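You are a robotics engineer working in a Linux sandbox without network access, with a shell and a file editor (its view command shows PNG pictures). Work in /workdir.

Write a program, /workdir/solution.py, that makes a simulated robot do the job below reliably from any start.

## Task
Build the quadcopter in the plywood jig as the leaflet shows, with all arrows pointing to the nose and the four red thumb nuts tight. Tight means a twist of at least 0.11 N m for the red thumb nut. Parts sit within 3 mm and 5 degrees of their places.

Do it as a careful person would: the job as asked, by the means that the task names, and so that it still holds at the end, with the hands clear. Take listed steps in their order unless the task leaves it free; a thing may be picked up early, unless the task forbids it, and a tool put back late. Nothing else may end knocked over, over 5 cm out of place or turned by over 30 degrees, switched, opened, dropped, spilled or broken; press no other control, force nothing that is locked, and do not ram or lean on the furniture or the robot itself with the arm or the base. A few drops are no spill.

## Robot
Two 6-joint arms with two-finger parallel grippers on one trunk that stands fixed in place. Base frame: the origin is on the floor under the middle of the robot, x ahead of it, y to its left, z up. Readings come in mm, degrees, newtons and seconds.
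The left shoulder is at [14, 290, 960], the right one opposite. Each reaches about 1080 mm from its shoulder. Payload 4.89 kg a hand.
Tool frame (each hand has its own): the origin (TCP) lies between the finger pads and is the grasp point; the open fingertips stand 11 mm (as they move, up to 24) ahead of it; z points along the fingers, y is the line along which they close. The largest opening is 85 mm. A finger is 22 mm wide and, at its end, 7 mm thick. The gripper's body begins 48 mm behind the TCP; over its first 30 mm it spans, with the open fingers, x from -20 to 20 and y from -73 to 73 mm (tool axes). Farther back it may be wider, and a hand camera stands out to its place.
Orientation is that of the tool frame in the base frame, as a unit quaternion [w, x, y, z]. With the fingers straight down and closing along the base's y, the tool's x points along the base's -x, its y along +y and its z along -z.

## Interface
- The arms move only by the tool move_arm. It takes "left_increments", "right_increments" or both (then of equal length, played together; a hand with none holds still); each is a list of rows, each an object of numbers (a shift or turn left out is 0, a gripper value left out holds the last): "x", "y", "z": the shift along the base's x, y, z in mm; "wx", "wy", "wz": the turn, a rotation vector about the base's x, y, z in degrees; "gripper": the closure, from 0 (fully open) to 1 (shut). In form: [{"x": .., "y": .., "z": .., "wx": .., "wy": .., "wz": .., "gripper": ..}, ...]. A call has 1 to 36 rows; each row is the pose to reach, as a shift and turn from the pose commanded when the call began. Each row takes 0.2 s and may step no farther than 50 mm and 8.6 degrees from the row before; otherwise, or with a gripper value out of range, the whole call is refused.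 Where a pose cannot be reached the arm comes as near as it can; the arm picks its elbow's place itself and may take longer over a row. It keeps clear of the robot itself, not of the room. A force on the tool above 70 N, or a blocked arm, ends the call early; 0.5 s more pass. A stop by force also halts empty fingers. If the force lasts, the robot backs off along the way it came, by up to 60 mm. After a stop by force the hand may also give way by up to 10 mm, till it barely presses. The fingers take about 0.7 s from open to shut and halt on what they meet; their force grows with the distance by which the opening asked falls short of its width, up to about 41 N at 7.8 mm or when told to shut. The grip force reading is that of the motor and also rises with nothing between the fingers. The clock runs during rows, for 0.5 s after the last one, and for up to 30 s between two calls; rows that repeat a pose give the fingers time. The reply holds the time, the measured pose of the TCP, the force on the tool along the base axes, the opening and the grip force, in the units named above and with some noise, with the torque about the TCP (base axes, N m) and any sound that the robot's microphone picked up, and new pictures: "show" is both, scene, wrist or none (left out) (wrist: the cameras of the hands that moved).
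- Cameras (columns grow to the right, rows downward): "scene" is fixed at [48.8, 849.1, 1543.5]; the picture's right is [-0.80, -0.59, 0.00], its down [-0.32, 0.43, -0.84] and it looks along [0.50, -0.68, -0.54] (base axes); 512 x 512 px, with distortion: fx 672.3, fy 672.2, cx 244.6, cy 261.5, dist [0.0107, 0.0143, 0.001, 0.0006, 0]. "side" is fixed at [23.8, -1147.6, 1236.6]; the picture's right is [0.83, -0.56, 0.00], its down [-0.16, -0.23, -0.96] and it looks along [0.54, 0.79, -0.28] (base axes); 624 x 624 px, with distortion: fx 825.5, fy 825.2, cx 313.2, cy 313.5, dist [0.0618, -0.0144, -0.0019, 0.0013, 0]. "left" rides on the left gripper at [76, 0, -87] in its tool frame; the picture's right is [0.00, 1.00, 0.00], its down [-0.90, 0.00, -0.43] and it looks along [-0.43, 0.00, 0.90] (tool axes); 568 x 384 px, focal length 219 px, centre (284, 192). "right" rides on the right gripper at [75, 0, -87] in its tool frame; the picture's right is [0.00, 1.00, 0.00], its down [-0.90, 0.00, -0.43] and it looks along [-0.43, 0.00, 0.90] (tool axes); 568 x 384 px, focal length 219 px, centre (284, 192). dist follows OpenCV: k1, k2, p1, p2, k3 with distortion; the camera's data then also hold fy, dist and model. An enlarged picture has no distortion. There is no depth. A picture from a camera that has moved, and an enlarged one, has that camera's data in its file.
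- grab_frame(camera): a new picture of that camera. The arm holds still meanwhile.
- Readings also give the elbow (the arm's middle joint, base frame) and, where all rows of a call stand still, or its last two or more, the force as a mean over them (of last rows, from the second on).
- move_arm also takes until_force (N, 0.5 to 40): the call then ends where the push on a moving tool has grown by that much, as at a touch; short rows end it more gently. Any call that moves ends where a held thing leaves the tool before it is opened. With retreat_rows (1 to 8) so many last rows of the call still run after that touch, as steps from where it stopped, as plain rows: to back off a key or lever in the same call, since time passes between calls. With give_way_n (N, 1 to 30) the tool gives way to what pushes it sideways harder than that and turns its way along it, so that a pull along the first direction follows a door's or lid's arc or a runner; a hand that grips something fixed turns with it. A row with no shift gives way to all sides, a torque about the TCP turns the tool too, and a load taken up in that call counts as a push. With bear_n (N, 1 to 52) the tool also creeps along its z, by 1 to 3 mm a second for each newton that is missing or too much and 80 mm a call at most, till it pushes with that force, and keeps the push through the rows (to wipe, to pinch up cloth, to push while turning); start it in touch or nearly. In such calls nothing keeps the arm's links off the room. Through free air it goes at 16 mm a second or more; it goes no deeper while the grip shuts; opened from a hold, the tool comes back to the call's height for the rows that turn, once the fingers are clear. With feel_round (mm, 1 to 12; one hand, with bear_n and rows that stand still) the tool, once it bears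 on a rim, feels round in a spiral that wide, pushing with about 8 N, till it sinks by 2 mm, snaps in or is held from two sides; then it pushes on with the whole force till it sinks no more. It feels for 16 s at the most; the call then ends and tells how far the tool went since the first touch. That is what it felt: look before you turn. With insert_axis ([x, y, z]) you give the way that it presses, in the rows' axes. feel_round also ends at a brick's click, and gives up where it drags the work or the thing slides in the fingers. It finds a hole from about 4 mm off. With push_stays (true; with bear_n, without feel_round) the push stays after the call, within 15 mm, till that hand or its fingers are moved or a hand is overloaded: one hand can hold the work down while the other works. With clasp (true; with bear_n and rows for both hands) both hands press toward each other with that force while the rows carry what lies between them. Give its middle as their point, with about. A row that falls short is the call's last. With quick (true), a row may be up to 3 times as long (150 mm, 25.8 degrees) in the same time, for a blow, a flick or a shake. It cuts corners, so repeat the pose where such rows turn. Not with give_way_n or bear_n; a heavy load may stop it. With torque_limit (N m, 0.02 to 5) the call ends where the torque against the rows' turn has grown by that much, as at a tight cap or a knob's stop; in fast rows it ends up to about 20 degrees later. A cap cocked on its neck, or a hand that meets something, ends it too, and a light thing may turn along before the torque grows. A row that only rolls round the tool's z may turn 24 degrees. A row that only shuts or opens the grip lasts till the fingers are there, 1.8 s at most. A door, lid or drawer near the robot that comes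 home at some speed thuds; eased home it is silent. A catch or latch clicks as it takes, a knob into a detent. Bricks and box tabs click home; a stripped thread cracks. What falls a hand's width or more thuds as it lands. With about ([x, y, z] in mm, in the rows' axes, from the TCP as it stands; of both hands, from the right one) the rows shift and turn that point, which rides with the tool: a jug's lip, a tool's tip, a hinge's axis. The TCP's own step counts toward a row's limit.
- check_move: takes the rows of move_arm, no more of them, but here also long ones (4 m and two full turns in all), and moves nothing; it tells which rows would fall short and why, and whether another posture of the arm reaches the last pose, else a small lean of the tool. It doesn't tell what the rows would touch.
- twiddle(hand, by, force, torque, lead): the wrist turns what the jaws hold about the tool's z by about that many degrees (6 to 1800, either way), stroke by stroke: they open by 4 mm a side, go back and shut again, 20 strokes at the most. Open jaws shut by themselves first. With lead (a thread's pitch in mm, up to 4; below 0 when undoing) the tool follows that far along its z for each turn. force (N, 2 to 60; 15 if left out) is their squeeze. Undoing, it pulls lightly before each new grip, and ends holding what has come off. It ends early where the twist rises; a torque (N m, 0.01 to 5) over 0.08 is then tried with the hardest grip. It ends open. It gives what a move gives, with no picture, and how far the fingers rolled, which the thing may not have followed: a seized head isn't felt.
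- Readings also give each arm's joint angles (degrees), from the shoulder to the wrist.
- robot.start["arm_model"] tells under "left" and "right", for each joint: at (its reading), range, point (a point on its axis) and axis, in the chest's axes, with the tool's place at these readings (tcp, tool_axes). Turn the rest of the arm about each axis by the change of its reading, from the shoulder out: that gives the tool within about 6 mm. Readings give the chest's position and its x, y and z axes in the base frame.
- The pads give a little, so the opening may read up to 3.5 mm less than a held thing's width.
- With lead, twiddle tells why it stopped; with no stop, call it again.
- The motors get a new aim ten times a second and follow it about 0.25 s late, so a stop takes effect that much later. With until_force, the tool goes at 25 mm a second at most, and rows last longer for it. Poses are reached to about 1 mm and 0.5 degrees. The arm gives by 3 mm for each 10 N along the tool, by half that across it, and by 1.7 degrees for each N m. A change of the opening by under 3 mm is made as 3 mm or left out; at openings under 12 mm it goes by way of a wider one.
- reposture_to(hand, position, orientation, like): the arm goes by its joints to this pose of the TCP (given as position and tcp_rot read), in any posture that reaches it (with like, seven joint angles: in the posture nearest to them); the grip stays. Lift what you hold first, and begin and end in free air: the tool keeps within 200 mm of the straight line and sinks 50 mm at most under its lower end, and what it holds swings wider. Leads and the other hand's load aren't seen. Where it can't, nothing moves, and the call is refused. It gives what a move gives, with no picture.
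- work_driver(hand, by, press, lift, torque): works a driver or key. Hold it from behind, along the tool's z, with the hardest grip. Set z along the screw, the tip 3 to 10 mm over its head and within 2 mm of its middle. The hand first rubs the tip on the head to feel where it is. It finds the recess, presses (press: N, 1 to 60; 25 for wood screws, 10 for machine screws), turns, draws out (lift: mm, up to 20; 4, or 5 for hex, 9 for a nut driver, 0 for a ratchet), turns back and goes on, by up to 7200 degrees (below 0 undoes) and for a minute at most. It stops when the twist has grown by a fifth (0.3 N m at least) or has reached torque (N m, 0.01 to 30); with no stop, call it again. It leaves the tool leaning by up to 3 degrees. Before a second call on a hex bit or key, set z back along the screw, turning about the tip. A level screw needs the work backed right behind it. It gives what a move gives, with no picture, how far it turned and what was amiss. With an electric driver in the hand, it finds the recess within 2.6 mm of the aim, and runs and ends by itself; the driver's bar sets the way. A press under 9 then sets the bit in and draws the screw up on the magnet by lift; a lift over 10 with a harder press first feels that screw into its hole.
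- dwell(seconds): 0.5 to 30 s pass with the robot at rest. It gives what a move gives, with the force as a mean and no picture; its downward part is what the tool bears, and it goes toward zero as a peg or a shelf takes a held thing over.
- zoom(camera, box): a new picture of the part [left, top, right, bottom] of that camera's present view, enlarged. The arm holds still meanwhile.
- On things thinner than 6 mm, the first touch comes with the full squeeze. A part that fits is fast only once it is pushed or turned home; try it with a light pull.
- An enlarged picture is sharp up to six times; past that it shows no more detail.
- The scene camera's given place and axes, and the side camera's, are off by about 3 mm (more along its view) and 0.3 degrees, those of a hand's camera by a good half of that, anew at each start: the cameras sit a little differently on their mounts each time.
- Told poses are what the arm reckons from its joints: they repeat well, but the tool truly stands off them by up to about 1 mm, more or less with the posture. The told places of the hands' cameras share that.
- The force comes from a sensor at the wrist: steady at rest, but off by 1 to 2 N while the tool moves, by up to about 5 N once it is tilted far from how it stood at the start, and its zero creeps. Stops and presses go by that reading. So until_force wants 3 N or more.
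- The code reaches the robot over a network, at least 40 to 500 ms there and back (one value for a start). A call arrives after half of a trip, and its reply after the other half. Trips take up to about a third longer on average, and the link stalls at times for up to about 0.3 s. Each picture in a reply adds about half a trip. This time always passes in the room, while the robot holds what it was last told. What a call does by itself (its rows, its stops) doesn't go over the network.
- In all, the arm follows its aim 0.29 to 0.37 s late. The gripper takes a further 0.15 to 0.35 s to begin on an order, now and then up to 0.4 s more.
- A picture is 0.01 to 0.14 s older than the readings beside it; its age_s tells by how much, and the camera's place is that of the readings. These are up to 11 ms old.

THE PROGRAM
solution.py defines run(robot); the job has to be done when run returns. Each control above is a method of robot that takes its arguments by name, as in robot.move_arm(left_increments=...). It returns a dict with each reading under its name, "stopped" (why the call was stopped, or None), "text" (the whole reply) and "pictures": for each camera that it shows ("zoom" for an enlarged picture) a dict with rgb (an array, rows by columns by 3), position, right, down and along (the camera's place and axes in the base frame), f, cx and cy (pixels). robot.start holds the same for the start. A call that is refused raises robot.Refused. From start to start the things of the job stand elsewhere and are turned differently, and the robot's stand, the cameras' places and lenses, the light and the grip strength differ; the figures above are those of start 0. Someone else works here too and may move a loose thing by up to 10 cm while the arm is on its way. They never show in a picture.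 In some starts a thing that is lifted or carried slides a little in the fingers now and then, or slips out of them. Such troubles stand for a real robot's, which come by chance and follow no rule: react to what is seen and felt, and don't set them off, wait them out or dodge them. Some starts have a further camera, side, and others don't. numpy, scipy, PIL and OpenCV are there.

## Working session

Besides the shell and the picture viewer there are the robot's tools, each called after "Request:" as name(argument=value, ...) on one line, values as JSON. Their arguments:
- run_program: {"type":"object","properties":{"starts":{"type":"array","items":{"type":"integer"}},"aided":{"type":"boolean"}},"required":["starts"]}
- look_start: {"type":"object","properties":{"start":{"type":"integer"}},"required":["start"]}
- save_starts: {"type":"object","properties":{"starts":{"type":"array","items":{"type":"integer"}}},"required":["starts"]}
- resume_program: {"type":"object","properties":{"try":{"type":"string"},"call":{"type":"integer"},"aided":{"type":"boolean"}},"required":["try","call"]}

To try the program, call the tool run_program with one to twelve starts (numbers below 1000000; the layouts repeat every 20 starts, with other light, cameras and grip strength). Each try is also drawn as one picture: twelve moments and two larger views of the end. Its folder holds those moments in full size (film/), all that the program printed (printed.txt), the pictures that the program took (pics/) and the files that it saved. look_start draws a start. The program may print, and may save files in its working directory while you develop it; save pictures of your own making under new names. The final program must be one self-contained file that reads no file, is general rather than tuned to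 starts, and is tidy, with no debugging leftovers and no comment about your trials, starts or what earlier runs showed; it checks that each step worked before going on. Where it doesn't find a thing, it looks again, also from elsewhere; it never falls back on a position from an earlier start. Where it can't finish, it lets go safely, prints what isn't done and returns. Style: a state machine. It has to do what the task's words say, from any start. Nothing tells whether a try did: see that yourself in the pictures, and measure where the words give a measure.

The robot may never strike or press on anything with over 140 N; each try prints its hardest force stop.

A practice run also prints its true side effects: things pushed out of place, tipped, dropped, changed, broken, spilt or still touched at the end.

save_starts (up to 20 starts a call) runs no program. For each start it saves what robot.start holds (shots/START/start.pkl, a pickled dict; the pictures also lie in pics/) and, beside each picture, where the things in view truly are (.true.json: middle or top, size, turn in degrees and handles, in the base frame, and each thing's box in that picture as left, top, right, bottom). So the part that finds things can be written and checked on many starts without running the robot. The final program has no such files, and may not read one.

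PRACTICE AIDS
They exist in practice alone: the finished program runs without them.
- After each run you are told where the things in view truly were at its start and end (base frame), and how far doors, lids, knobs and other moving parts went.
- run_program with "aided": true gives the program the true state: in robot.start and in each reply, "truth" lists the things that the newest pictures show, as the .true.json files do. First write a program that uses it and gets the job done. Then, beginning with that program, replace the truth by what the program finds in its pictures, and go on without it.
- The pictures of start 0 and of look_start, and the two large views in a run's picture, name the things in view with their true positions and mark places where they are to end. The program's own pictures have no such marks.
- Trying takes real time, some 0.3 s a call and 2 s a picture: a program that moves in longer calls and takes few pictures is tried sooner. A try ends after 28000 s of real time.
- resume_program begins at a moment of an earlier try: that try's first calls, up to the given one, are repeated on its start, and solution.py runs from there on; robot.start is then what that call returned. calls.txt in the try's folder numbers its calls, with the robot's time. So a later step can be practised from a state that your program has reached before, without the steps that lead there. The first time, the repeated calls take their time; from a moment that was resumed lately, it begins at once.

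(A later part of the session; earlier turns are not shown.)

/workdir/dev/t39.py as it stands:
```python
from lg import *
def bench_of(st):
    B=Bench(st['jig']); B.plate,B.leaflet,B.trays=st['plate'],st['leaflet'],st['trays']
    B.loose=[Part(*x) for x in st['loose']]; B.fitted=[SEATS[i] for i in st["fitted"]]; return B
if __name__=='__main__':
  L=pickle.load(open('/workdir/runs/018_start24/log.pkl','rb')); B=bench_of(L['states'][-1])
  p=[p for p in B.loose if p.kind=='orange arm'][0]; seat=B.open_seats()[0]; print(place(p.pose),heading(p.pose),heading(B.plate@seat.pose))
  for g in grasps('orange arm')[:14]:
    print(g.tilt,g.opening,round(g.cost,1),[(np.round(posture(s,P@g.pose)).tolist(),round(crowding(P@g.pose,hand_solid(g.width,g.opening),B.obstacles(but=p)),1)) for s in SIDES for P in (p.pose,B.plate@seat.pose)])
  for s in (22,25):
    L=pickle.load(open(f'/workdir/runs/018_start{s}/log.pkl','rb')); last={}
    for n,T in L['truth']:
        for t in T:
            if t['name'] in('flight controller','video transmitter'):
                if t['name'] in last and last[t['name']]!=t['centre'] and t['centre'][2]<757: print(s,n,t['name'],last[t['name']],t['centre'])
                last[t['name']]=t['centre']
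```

```bash
cd /workdir; cat src/50_room.py src/55_planning.py src/60_bench.py
```

```text
# ---------------------------------------------------------------- reach

ARM_BASE = {"left": np.array([60.0, 420.0, 960.0]), "right": np.array([60.0, -420.0, 960.0])}
WRIST_OFFSET = {"left": -134.0, "right": 134.0}
HAND_LENGTH, WRIST_LINK = 242.0, 100.0
LEAST_STRETCH, EASY_STRETCH, FULL_STRETCH, FULL_ROLL = 200.0, 770.0, 815.5, 168.0
LOWEST_FOREARM = BOARD_LEVEL + 100

# stretch: from the shoulder to the forearm's end.  height: of that end.  roll: the last joint's angle.
Posture = namedtuple("Posture", "stretch height roll")


def wrist_link(side, wrist, axis):
    """The direction from the wrist to the forearm's end, with the fingers along an axis: the tool's x at no roll."""
    x, y, _ = np.moveaxis(wrist - ARM_BASE[side], -1, 0)
    azimuth = np.arctan2(y, x) - np.arcsin(np.clip(WRIST_OFFSET[side] / np.hypot(x, y), -1, 1))
    return unit(np.cross(np.stack([-np.sin(azimuth), np.cos(azimuth), np.zeros_like(x)], -1), axis))


def posture(side, tools):
    """The Posture for one tool pose or for an array of them."""
    x, y, axis, point = np.moveaxis(tools[..., :3, :], -1, 0)
    wrist = point - HAND_LENGTH * axis
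    link = wrist_link(side, wrist, axis)
    end = wrist + WRIST_LINK * link
    stretch = np.sqrt(np.maximum(((end - ARM_BASE[side]) ** 2).sum(-1) - WRIST_OFFSET[side] ** 2, 0))
    return Posture(stretch, end[..., 2], np.degrees(np.arctan2((link * y).sum(-1), (link * x).sum(-1))))


def tool_pose(side, point, axis, roll):
    pose, link = shift(*point), wrist_link(side, point - HAND_LENGTH * axis, axis)
    pose[:3, :3] = np.c_[link, np.cross(axis, link), axis]
    return pose @ turn(z=-roll)


def strain(side, tools, full_roll=FULL_ROLL):
    """0 for a pose that the arm takes with ease, more toward its limits and infinite beyond."""
    stretch, height, roll = posture(side, tools)
    within = (LEAST_STRETCH < stretch) & (stretch < FULL_STRETCH) & (height > LOWEST_FOREARM) & (np.abs(roll) < full_roll)
    reaching = np.maximum(0, (stretch - EASY_STRETCH) / (FULL_STRETCH - EASY_STRETCH))
    return np.where(within, 4 * reaching ** 2 + 8 * reaching ** 12 + (roll / full_roll) ** 4, np.inf)


def line(side, start, end, pace, turn_pace=7.0):
    """Poses from one tool pose on to another, in steps, rolling the way that the wrist can."""
    rolls = posture(side, start).roll, posture(side, end).roll
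    angle = max(norm(rotation_vector(end @ inverse(start))), abs(rolls[1] - rolls[0]))
    count = int(max(norm(place(end) - place(start)) / pace, angle / turn_pace)) + 1
    while True:
        poses = [tool_pose(side, (1 - s) * place(start) + s * place(end), unit((1 - s) * start[:3, 2] + s * end[:3, 2]),
                           (1 - s) * rolls[0] + s * rolls[1]) for s in np.linspace(0, 1, count + 1)]
        if all(norm(difference(b, a)[3:]) < turn_pace + 1 for a, b in zip(poses, poses[1:])):
            return poses[1:]
        count += 1 + count // 4


# ---------------------------------------------------------------- clearance

TOUCHING, AMPLE_GAP = 0.5, 9.0


def edge_points(blocks, step=3.0):
    """Points along the edges of blocks."""
    points = []
    for low, high in np.asarray(blocks, float):
        for axis in range(3):
            ticks = list(zip(low, high))
            ticks[axis] = np.linspace(low[axis], high[axis], int((high[axis] - low[axis]) / step) + 2)
            points += itertools.product(*ticks)
    return np.array(points)


def distances(points, blocks):
    """For each point, the least distance to blocks, below 0 inside."""
    excess = np.maximum(blocks[:, None, 0] - points, points - blocks[:, None, 1])
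    return (np.sqrt((np.maximum(excess, 0) ** 2).sum(2)) + np.minimum(excess.max(2), 0)).min(0)


class Solid:
    """Blocks in their own frame."""

    def __init__(self, blocks):
        self.blocks = np.asarray(blocks, float)
        self.corners = corner_points(blocks)
        self.low, self.high = self.corners.min(0), self.corners.max(0)

    def edges(self):
        return edge_points(self.blocks)


@functools.cache
def part_solid(kind):
    return Solid(MODELS[kind].blocks)


@functools.cache
def hand_solid(narrow, wide):
    """The room that the hand takes while the fingers move between two openings."""
    both = np.array([gripper_blocks(narrow), gripper_blocks(wide)])
    return Solid([*np.stack([both[:, :, 0].min(0), both[:, :, 1].max(0)], 1), *HAND_BLOCKS])


class Obstacle:
    """A solid at a pose, or with no solid just points."""

    def __init__(self, pose, solid=None, points=None):
        self.inward, self.solid = inverse(pose), solid
        self.points = apply(pose, solid.edges if solid else points)
        self.centre = self.points.sum(0) / max(len(self.points), 1)
        self.radius = np.linalg.norm(self.points - self.centre, axis=1).max(initial=0)

    def gap(self, pose, solid):
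        """The distance to a solid at a pose: exact up to AMPLE_GAP, and at most that."""
        gap = distances(apply(self.inward @ pose, solid.corners), self.solid.blocks).min() if self.solid else np.inf
        if gap < 0:
            return gap
        points = (self.points - place(pose)) @ pose[:3, :3]
        near = ((points > solid.low - AMPLE_GAP) & (points < solid.high + AMPLE_GAP)).all(1)
        return min(gap, distances(points[near], solid.blocks).min(initial=AMPLE_GAP))


def crowding(pose, solid, obstacles):
    """0 for a solid with ample room, more as things come near and infinite where it touches one."""
    centres = (np.array([obstacle.centre for obstacle in obstacles]) - place(pose)) @ pose[:3, :3]
    total = 0.0
    for obstacle, distance in zip(obstacles, distances(centres, solid.blocks)):
        gap = obstacle.gap(pose, solid) if distance < obstacle.radius + AMPLE_GAP else AMPLE_GAP
        if gap < TOUCHING:
            return np.inf
        total += 6 * (1 - gap / AMPLE_GAP) ** 3
    return total
# ---------------------------------------------------------------- choosing a hand and a grasp

SIDES = ("left", "right")
CARRY_HEIGHT = 75.0  # over the board, for the lowest point of the hand and its load
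TWIDDLE_ROLL = 75.0  # leaves the wrist room for a stroke either way

# The fingers close across the part's x, turned by `yaw`, at `x` along it, with the camera
# toward its -x.  tips: how high over the part's underside the fingertips may end, best first.
# deeper: how much lower they go where the ground lets them.
Grip = namedtuple("Grip", "yaw x width tips cost deeper")


def grips(yaws, width, tips, x=0.0, cost=0.0, deeper=0.0):
    return [Grip(yaw, x, width, tips, cost, deeper) for yaw in yaws]


ARM_GRIPS = [Grip(yaw, way * x, 14.2, (0, 2), turned + outward, 3)
             for yaw, way, turned in ((0, 1, 0), (180, -1, 5)) for x, outward in ((81, 0), (111, 2.5))]
GRIPS = {
    "stud plate": grips(range(0, 360, 90), 68, (16,), x=32) + grips(range(0, 360, 90), 68, (16,), x=-32, cost=3),
    "orange arm": ARM_GRIPS, "blue arm": ARM_GRIPS,
    "speed controller": grips((0, 180), 42, (2.5,)),
    "flight controller": grips(range(0, 360, 90), 39, (2,)),
    "video transmitter": grips((0, 180), 32, (4.5,)),
    "camera pod": grips((0, 180), 35, (9, 15)),
    "spacer": grips([0], 12, (9, 16, 21)),
    "battery deck": grips([0], 46, (1.5,), deeper=6),
    "thumb nut": grips([0], 15.5, (4.5,))}
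TILTS = (0, 10, -10, 20, -20, 30, -30, 40, -40, 47, -47)

OPENINGS = ((14, 0), (7, 1.5))  # how much wider than the part the fingers come down, and the cost of that

# A part that no grip suits is pinched from any side, at a point and along one of its axes, to be set down anew.
Pinch = namedtuple("Pinch", "point axis width deeper", defaults=[2.0])
ARM_PINCHES = [Pinch((150, 0, 20), "x", 32)] + [Pinch((x, 0, 3.5), *way) for x in (81, 111) for way in (("y", 14.2), ("z", 8))]
PINCHES = {
    "stud plate": [Pinch((x, 0, 1), "y", width) for x, width in ((0, 46), (-60, 46), (63, 36))],
    "orange arm": ARM_PINCHES, "blue arm": ARM_PINCHES,
    "speed controller": [Pinch((x, 0, 5), "y", 42) for x in (-10, 0, 10)] + [Pinch((-5, 0, 5), "x", 52)],
    "flight controller": [Pinch((0, 0, z), axis, 39) for axis in "xy" for z in (2, 4.5)],
    "video transmitter": [Pinch((0, 0, 6), "y", 32), Pinch((3, 0, 6), "z", 13)] + [Pinch((0, y, 6), "x", 28) for y in (-11, 11)],
    "camera pod": [Pinch((0, 0, 14), "y", 35), Pinch((5.5, 0, 12), "x", 33), Pinch((0, 0, 12), "z", 24.5)],
    "spacer": [Pinch((0, 0, z), "y", 12) for z in (15, 21, 26)] + [Pinch((0, 0, 15), "z", 30)],
    "battery deck": [Pinch((x, 0, 1), "y", 46) for x in (-60, 0, 60)],
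    "thumb nut": [Pinch((0, 0, z), "y", 15.5) for z in (4, 7.5, 11)] + [Pinch((0, 0, 6), "z", 12)]}
PAD_POINTS = [(0, 9), (0, 4), (4, 6), (-4, 6), (7.3, 3.6), (-7.3, 3.6)]  # across the pad, and back from its tip

# start, goal: the part's poses, in the variants of its symmetry that suit the grasp.
Plan = namedtuple("Plan", "cost side grasp start goal")


class Grasp:
    """A way to hold a part.  pose: the tool's in the part's frame.  opening: that of the fingers on their way down."""

    def __init__(self, cost, grip, pose, opening, tilt):
        self.cost, self.grip, self.pose, self.opening, self.tilt = cost, grip, pose, opening, tilt
        self.width, self.is_pinch = grip.width, isinstance(grip, Pinch)

    def clears(self, itself):
        return itself.gap(self.pose, hand_solid(self.opening, self.opening)) > 2


@functools.cache
def grasps(kind):
    """All ways to hold a part for fitting it."""
    itself, found = Obstacle(np.eye(4), part_solid(kind)), []
    for grip, tilt, (slack, tightness) in itertools.product(GRIPS[kind], TILTS, OPENINGS):
        for rank, tips in enumerate(grip.tips):
            lowest_corner = np.array([6 * np.clip(tilt / 30, -1, 1), 0, -FINGER_WIDTH / 2 * abs(np.sin(np.radians(tilt)))])
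            pose = (turn(z=grip.yaw) @ shift(*([grip.x, 0, tips] - lowest_corner)) @ turn(y=tilt)
                    @ FINGERS_DOWN @ shift(z=-fingertip_lead(grip.width)))
            cost = grip.cost + 1.5 * rank + tightness + 2 * bool(tilt) + 0.6 * (tilt / 10) ** 2
            found.append(Grasp(cost, grip, pose, grip.width + slack, tilt))
    return tuple(grasp for grasp in found if grasp.clears(itself))


@functools.cache
def pinches(kind):
    """All ways to hold a part for setting it down."""
    itself, found = Obstacle(np.eye(4), part_solid(kind)), []
    onto_axis = {"x": turn(z=90), "y": np.eye(4), "z": turn(x=90)}
    for pinch, flip, tilt, (across, back), (slack, tightness) in itertools.product(
            PINCHES[kind], (0, 180), range(-165, 181, 15), PAD_POINTS, OPENINGS):
        if MODELS[kind].round and (flip or pinch.axis == "z" and tilt):
            continue
        pose = (shift(*pinch.point) @ onto_axis[pinch.axis] @ turn(z=flip) @ turn(y=tilt)
                @ FINGERS_DOWN @ shift(across, 0, back - fingertip_lead(pinch.width)))
        found.append(Grasp(tightness + 0.2 * (abs(across) + 9 - back), pinch, pose, pinch.width + slack, tilt))
    return tuple(grasp for grasp in found if grasp.clears(itself))


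def variants(kind, pose):
    """The poses in which a part looks and fits the same."""
    turns = range(0, 360, 15) if MODELS[kind].round else (0, 180) if kind == "battery deck" else (0,)
    return [pose @ turn(z=angle) for angle in turns]


def efforts(kind, side, sites, choices, full_roll=FULL_ROLL):
    """For each grasp and each of a part's poses, the cost of having the hand there and over it."""
    tools = sites @ np.array([grasp.pose for grasp in choices])[:, None]
    lifted = tools.copy()
    lifted[..., 2, 3] += [BOARD_LEVEL + CARRY_HEIGHT + 7 - apply(site, part_solid(kind).corners)[:, 2].min() for site in sites]
    slope, down = np.abs(tools[..., 2, 1]), -tools[..., 2, 2]
    costs, fair = np.full(slope.shape, np.inf), (slope < 0.5) & (down > 0.42)
    costs[fair] = np.maximum(strain(side, tools[fair], full_roll), strain(side, lifted[fair]))
    return costs + 8 * slope + 10 * (1 - down) ** 2


def best_site(sites, costs, grasp, obstacles, bound=np.inf):
    """The cheapest (cost, pose) among the sites of a part held by a grasp, with the room for the hand counted in."""
    best = (np.inf, None)
    for k in np.argsort(costs):
        if costs[k] >= min(bound, best[0] - 0.3):
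            break
        cost = costs[k] + crowding(sites[k] @ grasp.pose, hand_solid(grasp.width, grasp.opening), obstacles)
        if cost < best[0]:
            best = (cost, sites[k])
    return best


class Transfers:
    """The ways to carry a part away from a pose with one hand.  prejudice(side, grasp) is a further cost."""

    def __init__(self, kind, start, obstacles, prejudice=lambda side, grasp: 0):
        self.kind, self.obstacles, self.prejudice = kind, obstacles, prejudice
        ends = (start, start @ END_FOR_END) if kind == "spacer" else (start,)
        starts = np.array([pose for end in ends for pose in variants(kind, end)])
        self.efforts = functools.cache(lambda side, choices: efforts(kind, side, starts, choices))
        self.pick = functools.cache(lambda side, choices, k: best_site(starts, self.efforts(side, choices)[k], choices[k], obstacles))

    def best(self, choices, goals, full_roll=FULL_ROLL):
        """The best Plan with one of these grasps to one of the goal poses, or None."""
        goals = np.array([variant for pose in goals for variant in variants(self.kind, pose)])
        puts = {side: efforts(self.kind, side, goals, choices, full_roll) for side in SIDES}
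        hopes = [(choices[k].cost + self.prejudice(side, choices[k]), least, side, k) for side in SIDES
                 for k, least in enumerate(self.efforts(side, choices).min(1) + puts[side].min(1)) if least < np.inf]
        best = Plan(60.0, None, None, None, None)
        for cost, least, side, k in sorted(hopes, key=lambda hope: hope[0] + hope[1]):
            if cost + least >= best.cost:
                break
            pick_cost, pick = self.pick(side, choices, k)
            put_cost, put = best_site(goals, puts[side][k], choices[k], self.obstacles, best.cost - cost - pick_cost)
            if cost + pick_cost + put_cost < best.cost:
                best = Plan(cost + pick_cost + put_cost, side, choices[k], pick, put)
        return best if best.side else None
# ---------------------------------------------------------------- what is known about the bench

TRAY_THICKNESS = 6.5
# In the jig's frame: where loose parts may lie, and places to put one down, nearest first.
BENCH_LOW, BENCH_HIGH = np.array([-340.0, -420.0]), np.array([205.0, 455.0])
SPOTS = sorted((spot for spot in itertools.product(range(-15, 176, 30), range(-330, 391, 30)) if norm(spot) > 80), key=norm)
FURNITURE_SOLID, JIG_SOLID, LEAFLET_SOLID = Solid(FURNITURE), Solid(JIG.blocks), Solid(LEAFLET.blocks)

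TOPPLED = 35.0  # the lean beyond which a part is not known by its edges
UPRIGHT, ON_ITS_SIDE = [np.eye(4)], [turn(x=90), turn(x=-90)]
LETTING_GO = shift(z=10)  # a pinched part may be let go this far above the ground
< truncated lines 289-290 >
... no seat, the part is only put down elsewhere.
Move = namedtuple("Move", "part seat plan")


class Part:
    def __init__(self, kind, pose, score=1.0):
        self.kind, self.pose, self.score = kind, pose, score
        self.model, self.solid = MODELS[kind], part_solid(kind)
        self.fallen = self.tight = False

    @property
    def toppled(self):
        return lean(self.pose) > TOPPLED

    @property
    def heart(self):
        return apply(self.pose, self.model.lumps[0].corners.mean(0))

    @property
    def middle(self):
        return apply(self.pose, (self.solid.low + self.solid.high) / 2)

    @property
    def corners(self):
        return apply(self.pose, self.solid.corners)

    @property
    def body(self):
        return self.pose, self.model.blocks

    def obstacle(self):
        return Obstacle(self.pose, self.solid)

    def clashes(self, other):
        """Whether this sighting is likely to be a piece of another part, or the same part again."""
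        if {self.kind, other.kind} == {"stud plate", "battery deck"} or self.kind == other.kind:
            return norm((self.middle - other.middle)[:2]) < min(1.8 * self.solid.high[1], 20)
        flattened = other.solid.blocks + [[0, 0, -50], [0, 0, 50]]
        return self.model.round and distances(apply(inverse(other.pose), [self.middle]), flattened)[0] < 2


class Bench:
    """The jig, what is fitted in it and what lies around it."""

    def __init__(self, jig):
        self.jig = jig
        self.plate = jig @ shift(z=RAIL_TOP)
        self.leaflet = self.leaflet_at(-155)
        self.trays = np.zeros((0, 3))
        self.loose, self.fitted = [], []

    # ------------------------------------------------------------ places

    @property
    def level(self):
        return self.jig[2, 3] - BOARD_THICKNESS

    def local(self, points):
        return apply(inverse(self.jig), points)

    def ground(self, point):
        """The height of the board, a tray or the bench under a point."""
        if np.abs(self.local(point)[:2]).max() < 126:
            return self.jig[2, 3]
        on_tray = np.count_nonzero(np.linalg.norm((self.trays - point)[:, :2], axis=1) < 12) > 20
        return self.level + TRAY_THICKNESS * on_tray

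    def on_bench(self, points):
        """Whether points lie over the part of the bench that the leaflet leaves free."""
        local, sheet = self.local(points)[..., :2], apply(inverse(self.leaflet), points)
        return ((local > BENCH_LOW) & (local < BENCH_HIGH)).all(-1) & ((sheet[..., 2] > 0) | (sheet[..., 1] > 212))

    def leaflet_at(self, x):
        return self.jig @ shift(x, -64, -BOARD_THICKNESS) @ turn(y=60)

    def seated(self, seats):
        """The parts as they lie in these seats."""
        return [Part(seat.kind, self.plate @ seat.pose) for seat in seats]

    def obstacles(self, *but):
        fixed = [Obstacle(self.jig, FURNITURE_SOLID), Obstacle(self.jig, JIG_SOLID), Obstacle(self.leaflet, LEAFLET_SOLID),
                 Obstacle(np.eye(4), points=self.trays)]
        return fixed + [part.obstacle() for part in self.seated(self.fitted) + self.loose if part not in but]

    # ------------------------------------------------------------ progress

    def empty_seats(self):
        return [seat for seat in SEATS if seat not in self.fitted]

    def next_seats(self):
        """The seats that the first unfinished step has left."""
        empty = self.empty_seats()
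        return [seat for seat in empty if any(seat in step and empty[0] in step for step in STEPS)]

    def missing(self):
        """How many of each kind are neither fitted nor known to lie about."""
        return COUNTS - Counter(thing.kind for thing in self.fitted + self.loose)

    # ------------------------------------------------------------ measuring

    def relocate(self, measured, expected):
        """Correct the jig and the plate by what one of them was found to be off."""
        correction = measured @ inverse(expected)
        self.jig, self.plate = correction @ self.jig, correction @ self.plate

    def measure_work(self, sights):
        """Measure the assembly, or else the empty jig, in (view, bodies that hide it) sights."""
        parts = self.seated(self.fitted)
        pieces = [(moved(part.model.edges, seat.pose), [other.body for other in parts if other is not part])
                  for seat, part in zip(self.fitted, parts)] or [(moved(JIG.edges, inverse(self.plate) @ self.jig), [])]
        pieces = [(view, edges, bodies + more) for view, more in sights for edges, bodies in pieces]
        fit = fit_pieces(pieces, self.plate, (2, 2, 1.5, 0.05, 0.05, 0.5), (2.5, 1.5, 1, 0.6, 0.4))
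        if fit.support < 0.5:
            fit = max(fit, fit_pieces(pieces, self.plate, (8, 8, 1.5, 0.05, 0.05, 3), (12, 8, 6, 4, 2.5, 1.5, 1, 0.6, 0.4)),
                      key=lambda fit: fit.support)
        if fit.support > 0.35:
            self.relocate(fit.pose, self.plate)

    def measure_surroundings(self, views):
        """Measure the jig, the leaflet and the trays in views from high above."""
        self.relocate(fit_edges(JIG.edges, self.jig, views, (3, 3, 3, 0.02, 0.02, 1), (3, 2, 1, 0.6)).pose, self.jig)
        leaflet = max((fit_edges(LEAFLET.edges, self.leaflet_at(x), views, (15, 15, 0.1, 0.01, 0.01, 3), (16, 10, 6, 3, 2, 1),
                                 axes=self.jig[:3, :3]) for x in (-155, -172)), key=lambda fit: fit.support)
        if leaflet.support > 0.4:
            self.leaflet = leaflet.pose
        reach = apply(self.jig, [(x, y, 0) for x, y in itertools.product(*zip(BENCH_LOW, BENCH_HIGH))])
        xs, ys = (np.arange(low, high, 4.0) for low, high in zip(reach.min(0)[:2], reach.max(0)[:2]))
        wood = plan_view(map(Colours, views), "wood", xs, ys, self.level + TRAY_THICKNESS) > 0.6
        rows, columns = np.nonzero(cv2.morphologyEx(wood.astype(np.uint8), cv2.MORPH_OPEN, np.ones((3, 3))))
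        points = np.c_[xs[rows], ys[columns], np.full(len(rows), self.level + TRAY_THICKNESS)]
        self.trays = points[self.on_bench(points) & (np.abs(self.local(points)[:, :2]).max(1) > 136)]

    def sight(self, kinds, views):
        """The upright parts of these kinds that seem to show in views from one place."""
        colours, eye, found = [Colours(view) for view in views], views[0].eye, []
        frame = list(itertools.product(*zip((0, 0), PICTURE_SIZE)))
        seen = np.concatenate([view.on_level(frame, self.level)[:, :2] for view in views])
        for kind in kinds:
            most = COUNTS[kind] + (4 if kind == "spacer" else 1)
            for score, pose in search(MODELS[kind], colours, seen.min(0), seen.max(0), self.level + LONG_PARTS.get(kind, 0), most):
                if score > 0.6:
                    rise = 0 if kind in LONG_PARTS else self.ground(place(pose)) - self.level
                    match = refine(kind, shift(*(eye - place(pose)) * rise / (eye[2] - pose[2, 3])) @ pose, colours)
                    found.append(Part(kind, match.pose, match.score))
        return found

    def take_stock(self, sightings, views):
        """Keep the best of the known parts and new sightings.  One that the views don't confirm counts for little."""
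        for part in self.loose:
            if any(view.sees(part.corners).all() for view in views):
                part.score = min(part.score, 0.4)
        candidates, self.loose = self.loose + sightings, []
        for part in sorted(candidates, key=lambda part: -part.score - 0.3 * (not part.model.round)):
            if (self.missing()[part.kind] and part.score > 0.35 and self.on_bench(part.middle)
                    and not any(part.clashes(other) for other in self.loose + self.seated(self.fitted))):
                self.loose.append(part)

    def evidence(self, kind, views, *but):
        known = [(self.jig, JIG.lumps)] + [(part.pose, part.model.lumps) for part in self.seated(self.fitted) + self.loose
                                           if part not in but]
        return [Evidence(kind, Colours(view, [(self.leaflet, [LEAFLET_SHEET])]), known) for view in views]

    def strays(self, kind, views, point, radius, most):
        """What may be an unaccounted part of a kind, in any attitude, around a point."""
        evidence = self.evidence(kind, views)
        matches = [find_attitude(kind, evidence, heart, self.level)
                   for heart in likely_places(kind, evidence, point, radius, self.level, self.on_bench, most)]
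        return sorted((Part(kind, pose, score) for score, pose in matches if score > 0.25), key=lambda part: -part.score)

    def identify(self, stray, views):
        """The part that close views from several sides show near a stray, or None."""
        parts = [part for part in self.strays(stray.kind, views, stray.heart, 50, 3)
                 if sum(view.contains(view.project(part.heart), margin=10) for view in views) >= min(2, len(views))]
        if not parts:
            return None
        part = parts[0]
        if not part.toppled:
            fit = polish(part.kind, part.pose, views, [other.body for other in self.seated(self.fitted)])
            if fit.support > 0.5:
                part.pose, part.score = fit.pose, max(part.score, fit.support)
        lowest = min(apply(part.pose, np.concatenate([lump.corners for lump in part.model.lumps])), key=lambda point: point[2])
        if abs(lowest[2] - self.ground(lowest)) < 2.5:
            part.pose = shift(z=self.ground(lowest) - lowest[2]) @ part.pose
        return part if part.score > 0.5 else None

    # ------------------------------------------------------------ planning

    def next_move(self, prejudice):
        """The Move that fits a part of the present step, or else one that makes that possible, or None."""
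        wanted = [part for part in self.loose if part.kind in (seat.kind for seat in self.next_seats())]
        fallen = [part for part in wanted if part.fallen]
        return (fallen and self.move_one_of(fallen, prejudice)) or self.move_one_of(wanted, prejudice)

    def move_one_of(self, parts, prejudice):
        pairs = [(part, seat) for seat in self.next_seats() for part in parts if part.kind == seat.kind]
        transfers = functools.cache(lambda part: Transfers(part.kind, part.pose, self.obstacles(part), prejudice))
        moves = [Move(part, seat, self.plan_fitting(part, transfers(part), seat)) for part, seat in pairs if not part.toppled]
        moves = [move for move in moves if move.plan]
        if moves:
            choices = Counter(move.part for move in moves)
            return min(moves, key=lambda move: (choices[move.part], move.plan.cost))
        in_the_way = [other for part, seat in pairs for other in self.blockers(part, seat)]
        neighbours = [other for part in parts for other in self.loose if other is not part
                      and (other.obstacle().gap(part.pose, part.solid) < AMPLE_GAP or norm(other.middle - part.middle) < 70)]
        for part in dict.fromkeys(in_the_way + parts + neighbours):
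            plan = self.plan_putting_down(part, transfers(part))
            if plan:
                return Move(part, None, plan)
        return None

    def blockers(self, part, seat):
        """The other loose parts that lie where a part is to go."""
        return [other for other in self.loose
                if other is not part and other.obstacle().gap(self.plate @ seat.pose, part.solid) < 1.5]

    def plan_fitting(self, part, transfers, seat):
        if self.blockers(part, seat):
            return None
        if part.kind == "thumb nut":
            return transfers.best(tuple(grasp for grasp in grasps(part.kind) if not grasp.tilt), [self.plate @ seat.pose], TWIDDLE_ROLL)
        return transfers.best(grasps(part.kind), [self.plate @ seat.pose])

    def free_places(self, part, attitudes):
        """For each spot on the board or the bare bench with room for a part, its poses there."""
        taken = self.obstacles(part)[2:] + [other.obstacle() for other in self.seated(self.empty_seats())]
        middle = (part.solid.low + part.solid.high) / 2
        rests = [attitude @ shift(*-middle) for attitude in attitudes]
        rests = [shift(z=-apply(rest, part.solid.corners)[:, 2].min()) @ rest for rest in rests]
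        yaws = [0] if part.model.round and attitudes is UPRIGHT else range(0, 360, 45)
        for x, y in SPOTS:
            poses = []
            for yaw, rest in itertools.product(yaws, rests):
                pose = self.jig @ level_pose(x, y, 0, yaw) @ rest
                from_middle = np.abs(self.local(apply(pose, part.solid.edges))[:, :2]).max(1)
                on_board = from_middle.max() < 122
                pose = pose if on_board else shift(z=-BOARD_THICKNESS) @ pose
                if ((on_board or from_middle.min() > 134) and self.on_bench(apply(pose, 1.1 * part.solid.corners)).all()
                        and all(obstacle.gap(pose, part.solid) > 6 for obstacle in taken)):
                    poses.append(pose)
            if poses and norm((apply(poses[0], middle) - part.middle)[:2]) > 40:
                yield poses

    def plan_putting_down(self, part, transfers):
        """A plan to put a part down where it is in nobody's way, or None.

        It is to end upright where it can be taken to a seat, or else on its side where it can be set upright.
        """
        kind, obstacles = part.kind, transfers.obstacles
        seats = [seat for seat in self.empty_seats() if seat.kind == kind]
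        upright = list(itertools.islice(self.free_places(part, UPRIGHT), 14))

        def to_a_seat(start):
            onward = Transfers(kind, start, obstacles)
            return next(filter(None, (self.plan_fitting(part, onward, seat) for seat in seats)), None)

        def to_upright(start):
            return Transfers(kind, start, obstacles).best(pinches(kind), [LETTING_GO @ pose for poses in upright[:3] for pose in poses])

        return (self.plan_stopover(transfers, grasps(kind), upright, np.eye(4), to_a_seat)
                or self.plan_stopover(transfers, pinches(kind), upright, LETTING_GO, to_a_seat)
                or part.toppled and self.plan_stopover(
                    transfers, pinches(kind), itertools.islice(self.free_places(part, ON_ITS_SIDE), 6), LETTING_GO, to_upright))

    @staticmethod
    def plan_stopover(transfers, choices, places, above, plan_onward):
        """The best of the first few plans to one of these places from which there is a plan onward, or None."""
        options = []
        for poses in places:
            for plan in filter(None, (transfers.best(choices, [above @ pose]) for pose in poses)):
                plan = plan._replace(goal=inverse(above) @ plan.goal)
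                onward = plan_onward(plan.goal)
                options += [(plan.cost + onward.cost, plan)] if onward else []
            if len(options) > 5:
                break
        return min(options, key=lambda option: option[0])[1] if options else None
```

```bash
cd /workdir; cat src/70_hand.py src/10_geometry.py; cat dev/plan.py dev/reg.py dev/t71.py
```

```text
# ---------------------------------------------------------------- one arm with its gripper and camera

ROWS_PER_CALL = 36
FINGER_BOXES = ([142, 192, 426, 384], [213, 288, 355, 384])
SURVEY_BOXES = ([40, 20, 324, 212], [244, 20, 528, 212])
PAD_GIVE = 4.5  # the opening may read this much less than a held part's width


def share_in_view(tool, points):
    """How many of the points would be in the picture of a hand at this pose (0 to 1)."""
    local = apply(inverse(tool @ CAMERA), points)
    return (np.abs(FOCAL * local[:, :2]) < PICTURE_SIZE / 2 * local[:, 2:]).all(1).mean()


class Halted(Exception):
    """A move through what should be free air was cut short."""


class Dropped(Exception):
    """The held part is no longer between the fingers."""


class Hand:
    def __init__(self, robot, side):
        self.robot, self.side = robot, side
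        self.mount = None
        self.offset = np.zeros(6)  # from the told pose to the one that the camera's data imply
        self.held_width = 0.0
        self.note(robot.start)
        self.lose_track()

    def note(self, reply):
        w, x, y, z = reply[f"{self.side}_tcp_rot"]
        self.told = shift(*reply[f"{self.side}_position"])
        self.told[:3, :3] = Rotation.from_quat([x, y, z, w]).as_matrix()
        self.opening = reply[f"{self.side}_width"]
        return reply

    def lose_track(self):
        """The commanded pose is not known any more.  The readings after the next free moves will tell it."""
        self.commanded, self.free_moves = self.told, 0

    @property
    def pose(self):
        """Where the tool is."""
        return nudged(self.told, self.offset)

    @property
    def aim(self):
        """Where the tool was last sent.  The arm takes a pose only to about a millimetre."""
        return nudged(self.commanded, self.offset)

    # ------------------------------------------------------------ moving

    def play(self, poses, opening=None, **options):
        """Run one call with a row for each pose.  Gives why it was stopped, or None."""
        steps = [difference(pose, self.aim) for pose in poses]
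        rows = [dict(zip(("x", "y", "z", "wx", "wy", "wz"), step.round(3).tolist())) for step in steps]
        if opening is not None:
            rows[0]["gripper"] = float(np.clip(1 - opening / WIDE_OPEN, 0, 1))
        reply = self.note(self.robot.move_arm(**{f"{self.side}_increments": rows}, **options))
        self.commanded, stopped = nudged(self.commanded, steps[-1]), reply["stopped"]
        if self.held_width and self.opening < self.held_width - PAD_GIVE:
            self.lose_track()
            raise Dropped
        if stopped and "as was asked" in stopped:
            self.commanded[2, 3] = self.told[2, 3]
        elif stopped or "bear_n" in options or "out of reach" in reply["text"]:
            self.lose_track()
        return stopped

    def move(self, *poses, pace=40.0, opening=None):
        """Go through free air by way of these poses."""
        path = [self.aim]
        for pose in poses:
            path += line(self.side, path[-1], pose, pace) if norm(difference(pose, path[-1])) > 0.01 else []
        path = path[1:] + path[-1:]
        while path:
            count = sum(1 for _ in itertools.takewhile(
                lambda pose: norm(difference(pose, self.aim)[3:]) < 160, path[:ROWS_PER_CALL]))
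            stopped = self.play(path[:count], opening)
            if stopped or norm(difference(path[count - 1], self.pose)) > 15:
                self.lose_track()
                raise Halted(stopped or "the arm fell short")
            path, opening = path[count:], None
        self.free_moves += 1
        self.commanded = nudged(self.commanded, max(0.2, 1 / self.free_moves) * difference(self.told, self.commanded))

    def feel_down(self, tool, legs, force, way=UP):
        """Go down along a line to a tool pose until a touch.  A leg is (height over it, step size)."""
        heights = [(place(self.aim) - place(tool)) @ way] * 3
        for end, step in legs:
            if end < heights[-1]:
                heights += np.linspace(heights[-1], end, int(np.ceil((heights[-1] - end) / step)) + 1)[1:].tolist()
        path = [shift(*height * way) @ tool for height in heights]
        return any(self.play(path[first:first + ROWS_PER_CALL], until_force=force)
                   for first in range(0, len(path), ROWS_PER_CALL))

    def feel_round(self):
        """Bear down and circle until the held part sinks."""
        self.play([self.aim] * 3, bear_n=8, feel_round=2.5, insert_axis=[0, 0, -1])

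    def twiddle(self, **options):
        reply = self.note(self.robot.twiddle(hand=self.side, **options))
        self.held_width = 0.0
        self.lose_track()
        return reply

    def shut_on(self, width, excess):
        """Shut the fingers.  Gives whether they met something of that width, or up to `excess` wider."""
        self.play([self.aim] * 2, opening=0)
        self.held_width = width if -PAD_GIVE < self.opening - width < excess else 0.0
        return bool(self.held_width)

    def open_to(self, opening):
        self.held_width = 0.0
        self.play([self.aim] * 2, opening)

    # ------------------------------------------------------------ looking

    def picture(self, box):
        picture = self.robot.zoom(camera=self.side, box=[int(round(edge)) for edge in box])["pictures"]["zoom"]
        self.offset = difference(View(picture).tool, self.told)
        return picture

    def view(self, box):
        return View(self.picture(box), CAMERA if self.mount is None else self.mount, max(self.opening, self.held_width))

    def look(self, points, margin=6.0):
        """A view enlarged to take in these points, with a margin in mm."""
        local = apply(inverse(self.pose @ (CAMERA if self.mount is None else self.mount)), points)
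        depths = np.maximum(local[:, 2:], 20)
        low = np.maximum((PICTURE_SIZE / 2 + FOCAL * (local[:, :2] - margin) / depths).min(0), 0)
        high = np.minimum((PICTURE_SIZE / 2 + FOCAL * (local[:, :2] + margin) / depths).max(0), PICTURE_SIZE)
        size = PICTURE_SIZE * np.clip(((high - low) / PICTURE_SIZE).max(), 1 / 6, 1)
        corner = np.clip((low + high - size) / 2, 0, PICTURE_SIZE - size)
        return self.view([*corner, *(corner + size)])

    def calibrate(self):
        """Find out how the camera sits on the hand, if that is not known yet."""
        if self.mount is None and self.opening > WIDE_OPEN - 1:
            self.mount = camera_mount([self.picture(box) for box in FINGER_BOXES])
"""Build the quadcopter in its jig.

Lengths are in mm and angles in degrees.  A pose is a 4x4 matrix.  Each part has its own
frame: origin on its underside, x toward the nose (for an arm: toward the motor), z up.
"""
import functools
import itertools
from collections import Counter, namedtuple

import cv2
import numpy as np
from scipy.spatial import ConvexHull
from scipy.spatial.transform import Rotation

# ---------------------------------------------------------------- poses

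UP = np.array([0.0, 0.0, 1.0])


def shift(x=0.0, y=0.0, z=0.0):
    pose = np.eye(4)
    pose[:3, 3] = x, y, z
    return pose


def turn(x=0.0, y=0.0, z=0.0):
    """The pose that turns by the rotation vector (x, y, z)."""
    pose = np.eye(4)
    pose[:3, :3] = Rotation.from_rotvec([x, y, z], degrees=True).as_matrix()
    return pose


def level_pose(x, y, z, yaw):
    return shift(x, y, z) @ turn(z=yaw)


def inverse(pose):
    return np.linalg.inv(pose)


def apply(pose, points):
    return np.asarray(points, float) @ pose[:3, :3].T + pose[:3, 3]


def place(pose):
    return pose[:3, 3]


def rotation_vector(pose):
    return Rotation.from_matrix(pose[:3, :3]).as_rotvec(degrees=True)


def nudged(pose, step):
    """The pose shifted by step[:3] and turned about its own origin by step[3:]."""
    result = turn(*step[3:]) @ pose
    result[:3, 3] = place(pose) + step[:3]
    return result


def difference(pose, origin):
    """The step for which nudged(origin, step) is pose."""
    return np.r_[place(pose) - place(origin), rotation_vector(pose @ inverse(origin))]


def heading(pose):
    return np.degrees(np.arctan2(pose[1, 0], pose[0, 0]))


def lean(pose):
    """The angle between the pose's z and the vertical."""
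    return np.degrees(np.arccos(np.clip(pose[2, 2], -1, 1)))


def wrap(angle):
    return (angle + 180) % 360 - 180


def unit(vectors):
    vectors = np.asarray(vectors, float)
    return vectors / np.maximum(np.linalg.norm(vectors, axis=-1, keepdims=True), 1e-9)


def norm(vector):
    return float(np.linalg.norm(vector))

from t39 import *
from multiprocessing import Pool
cv2.setNumThreads(1)
def simulate(B):
    out=''; side='left'; n=0; ok=True
    while B.next_seats():
        m=B.next_move(lambda s,g:1.0*(s!=side)); n+=1
        if not m or n>26:
            seat=B.next_seats()[0]; ps=[p for p in B.loose if p.kind==seat.kind]; ok&=not ps
            out+=f' !!{seat.kind}{[B.local(p.middle).round().tolist() for p in ps]}'; B.fitted.append(seat)
            if ps: B.loose.remove(ps[0])
            continue
        q=m.plan; side=q.side
        if q.cost>9 or not m.seat: out+=f" {''.join(w[0] for w in m.part.kind.split())}:{'' if m.seat else '~'}{q.side[0].upper()}{q.grasp.tilt or ''}/{q.cost:.0f}"
        if m.seat: B.loose.remove(m.part); B.fitted.append(m.seat)
        else: m.part.pose=q.goal; out+=str(B.local(m.part.middle)[:2].round().astype(int).tolist()).replace(' ','')
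    return ok,out
def one(s):
    t0=time.time(); ok,out=simulate(bench_of(pickle.load(open(f'/workdir/dev/b/{s}.pkl','rb'))))
    return f'{s}:{out}  [{time.time()-t0:.0f}s]'
if __name__=='__main__':
    for o in Pool(2).imap(one,sys.argv[1:] or list(range(20))+['018_start24']): print(o,flush=True)
# detection regression over logged surveys
from lg import *
from multiprocessing import Pool
cv2.setNumThreads(1)
PO=pickle.load(open('/workdir/dev/poses.pkl','rb'))
def data(s):
    if isinstance(s,int): return PO[s][0][1],survey(s),[(k,p) for k,p,*_ in PO[s][1:]]
    L=load(s); st=L['states'][0]; return st['jig'],[v for v in L['V'] if v.state=='survey'],[(k,p) for k,p,_ in st['loose']]
def one(s):
    J,V,T=data(s); B=Bench(J); S=[]; t0=time.process_time()
    for i in range(0,len(V),2):
        S+=B.sight(MODELS,V[i:i+2])
    B.measure_surroundings(V); B.take_stock(S,V); pickle.dump(dict(jig=B.jig,plate=B.plate,leaflet=B.leaflet,trays=B.trays,loose=[(p.kind,p.pose,p.score) for p in B.loose],fitted=[]),open(f"/workdir/dev/b/{s}.pkl","wb"))
    out=f'{s} cpu {time.process_time()-t0:.0f} miss {dict(B.missing())} min '
    low=sorted(B.loose,key=lambda p:p.score)[:3]; out+=' '.join(f'{p.kind}:{p.score:.2f}' for p in low)
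    for p in B.loose:
        d=min([(norm((place(q)-place(p.pose))[:2]),abs(wrap(heading(q)-heading(p.pose)))) for k,q in T if k==p.kind] or [(999,0)])
        if (d[0]>4 and (p.kind!='thumb nut' or p.score<.7)) and not (p.kind=='battery deck' and d[0]<4) or (d[1]>5 and not p.model.round and p.kind!='battery deck'): out+=f'\n     OFF {p.kind} {p.score:.2f} {np.round(d,1)} {place(p.pose).round()}'
    false=[p for p in S if p.score>.3 and B.on_bench(p.middle) and not any(p.clashes(o) for o in B.loose)]
    out+='  | false '+' '.join(f'{p.kind}:{p.score:.2f}' for p in sorted(false,key=lambda p:-p.score)[:3])
    return out
if __name__=='__main__':
    todo=[int(a) if a.isdigit() and len(a)<3 else a for a in sys.argv[1:]] or list(range(20))+['018_start'+s for s in '20 22 23 24 25 28 31'.split()]
    for o in Pool(2).imap(one,todo): print(o,flush=True)
# offline: share of fallen parts on the board (or anywhere) that can be taken at all
from t39 import *
from multiprocessing import Pool
cv2.setNumThreads(1)
def one(a):
    s,kind,att,seed=a; rng=np.random.default_rng(seed)
    B=bench_of(pickle.load(open(f'/workdir/dev/b/{s}.pkl','rb')))
    while kind not in [x.kind for x in B.next_seats()]:
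        seat=B.next_seats()[0]; B.fitted.append(seat); B.loose.remove(next(p for p in B.loose if p.kind==seat.kind))
    part=next(p for p in B.loose if p.kind==kind)
    pts=np.concatenate([l.corners for l in part.model.lumps]); others=[(o.pose,o.solid) for o in B.seated(B.fitted)+B.loose if o is not part]+[(B.jig,Solid(NEST))]
    while True:
        xy=rng.uniform([-40,-135],[135,135]); pose=B.jig@level_pose(*xy,0,rng.uniform(0,360))@turn(x=att)@shift(*-(part.solid.low+part.solid.high)/2)
        g=max(B.ground(p) for p in apply(pose,pts[::3])); pose=shift(z=g-apply(pose,pts)[:,2].min())@pose
        P=apply(pose,skin_of(kind,400).points+skin_of(kind,400).heart)
        if all(distances(apply(inverse(p),P),so.blocks).min()>0 for p,so in others): break
    part.pose=pose; part.fallen=True
    m=B.move_one_of([part],lambda s,g:0)
    return xy,(0 if not m or m.part is not part else 1 if not m.seat else 2)
if __name__=='__main__':
    for a in sys.argv[2:]:
        kind,att=a.split(':'); kind=next(k for k in MODELS if kind in k); t=time.time()
        R=Pool(2).map(one,[((3,12,5,10)[i%4],kind,float(att),i) for i in range(int(sys.argv[1]))])
        print(kind,att,'none/relay/seat',np.bincount([r[1] for r in R],minlength=3),f'{time.time()-t:.0f}s',' '.join(str(r[0].round().astype(int).tolist()).replace(' ','') for r in R if not r[1]),flush=True)
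```

```bash
cd /workdir/dev; export OMP_NUM_THREADS=1; time python plan.py 2>&1 | tail -30
```

```text
0: sc:L-10/10  [13s]
1: sc:L10/10 vt:~R/3[-15,90]  [16s]
2: sc:L10/10 fc:L-10/11  [14s]
3: sc:L-10/10 vt:~R/2[-15,90]  [13s]
4: sc:R10/12  [17s]
5: sc:L-10/10  [12s]
6: sc:L10/10  [13s]
7: sc:L10/11 fc:L10/11 vt:~R/4[-15,90] s:R-30/11 tn:~R-40/18[15,90]  [12s]
8: !!speed controller[]  [13s]
9: sc:~R30/16[-15,-90] sc:L10/11 fc:~R-30/20[-15,90] vt:R-10/10 s:R-30/11  [16s]
10: sc:L10/10 vt:R-10/10  [15s]
11: sc:L-10/10 fc:~R-20/12[-15,90]  [13s]
12: sc:R/12 vt:R-10/10 tn:~R-47/21[105,-30]  [14s]
13: sc:L-10/10 fc:R-20/20 vt:R-10/10  [14s]
14: sc:L-10/10 vt:R-10/10  [17s]
15: sc:L10/10  [14s]
16: sc:L-10/11 vt:R10/10  [14s]
17: sc:L-10/10 vt:R-10/9  [13s]
18: sc:L-10/10 vt:R-10/10  [14s]
19: sc:L-20/13 fc:L-10/10 vt:~R/3[-15,90] vt:L/11 tn:~R/3[15,90] tn:~R-30/15[15,90]  [14s]
018_start24: sc:R10/12  [15s]
real	2m35.528s
user	4m36.662s
sys	0m0.541s
```

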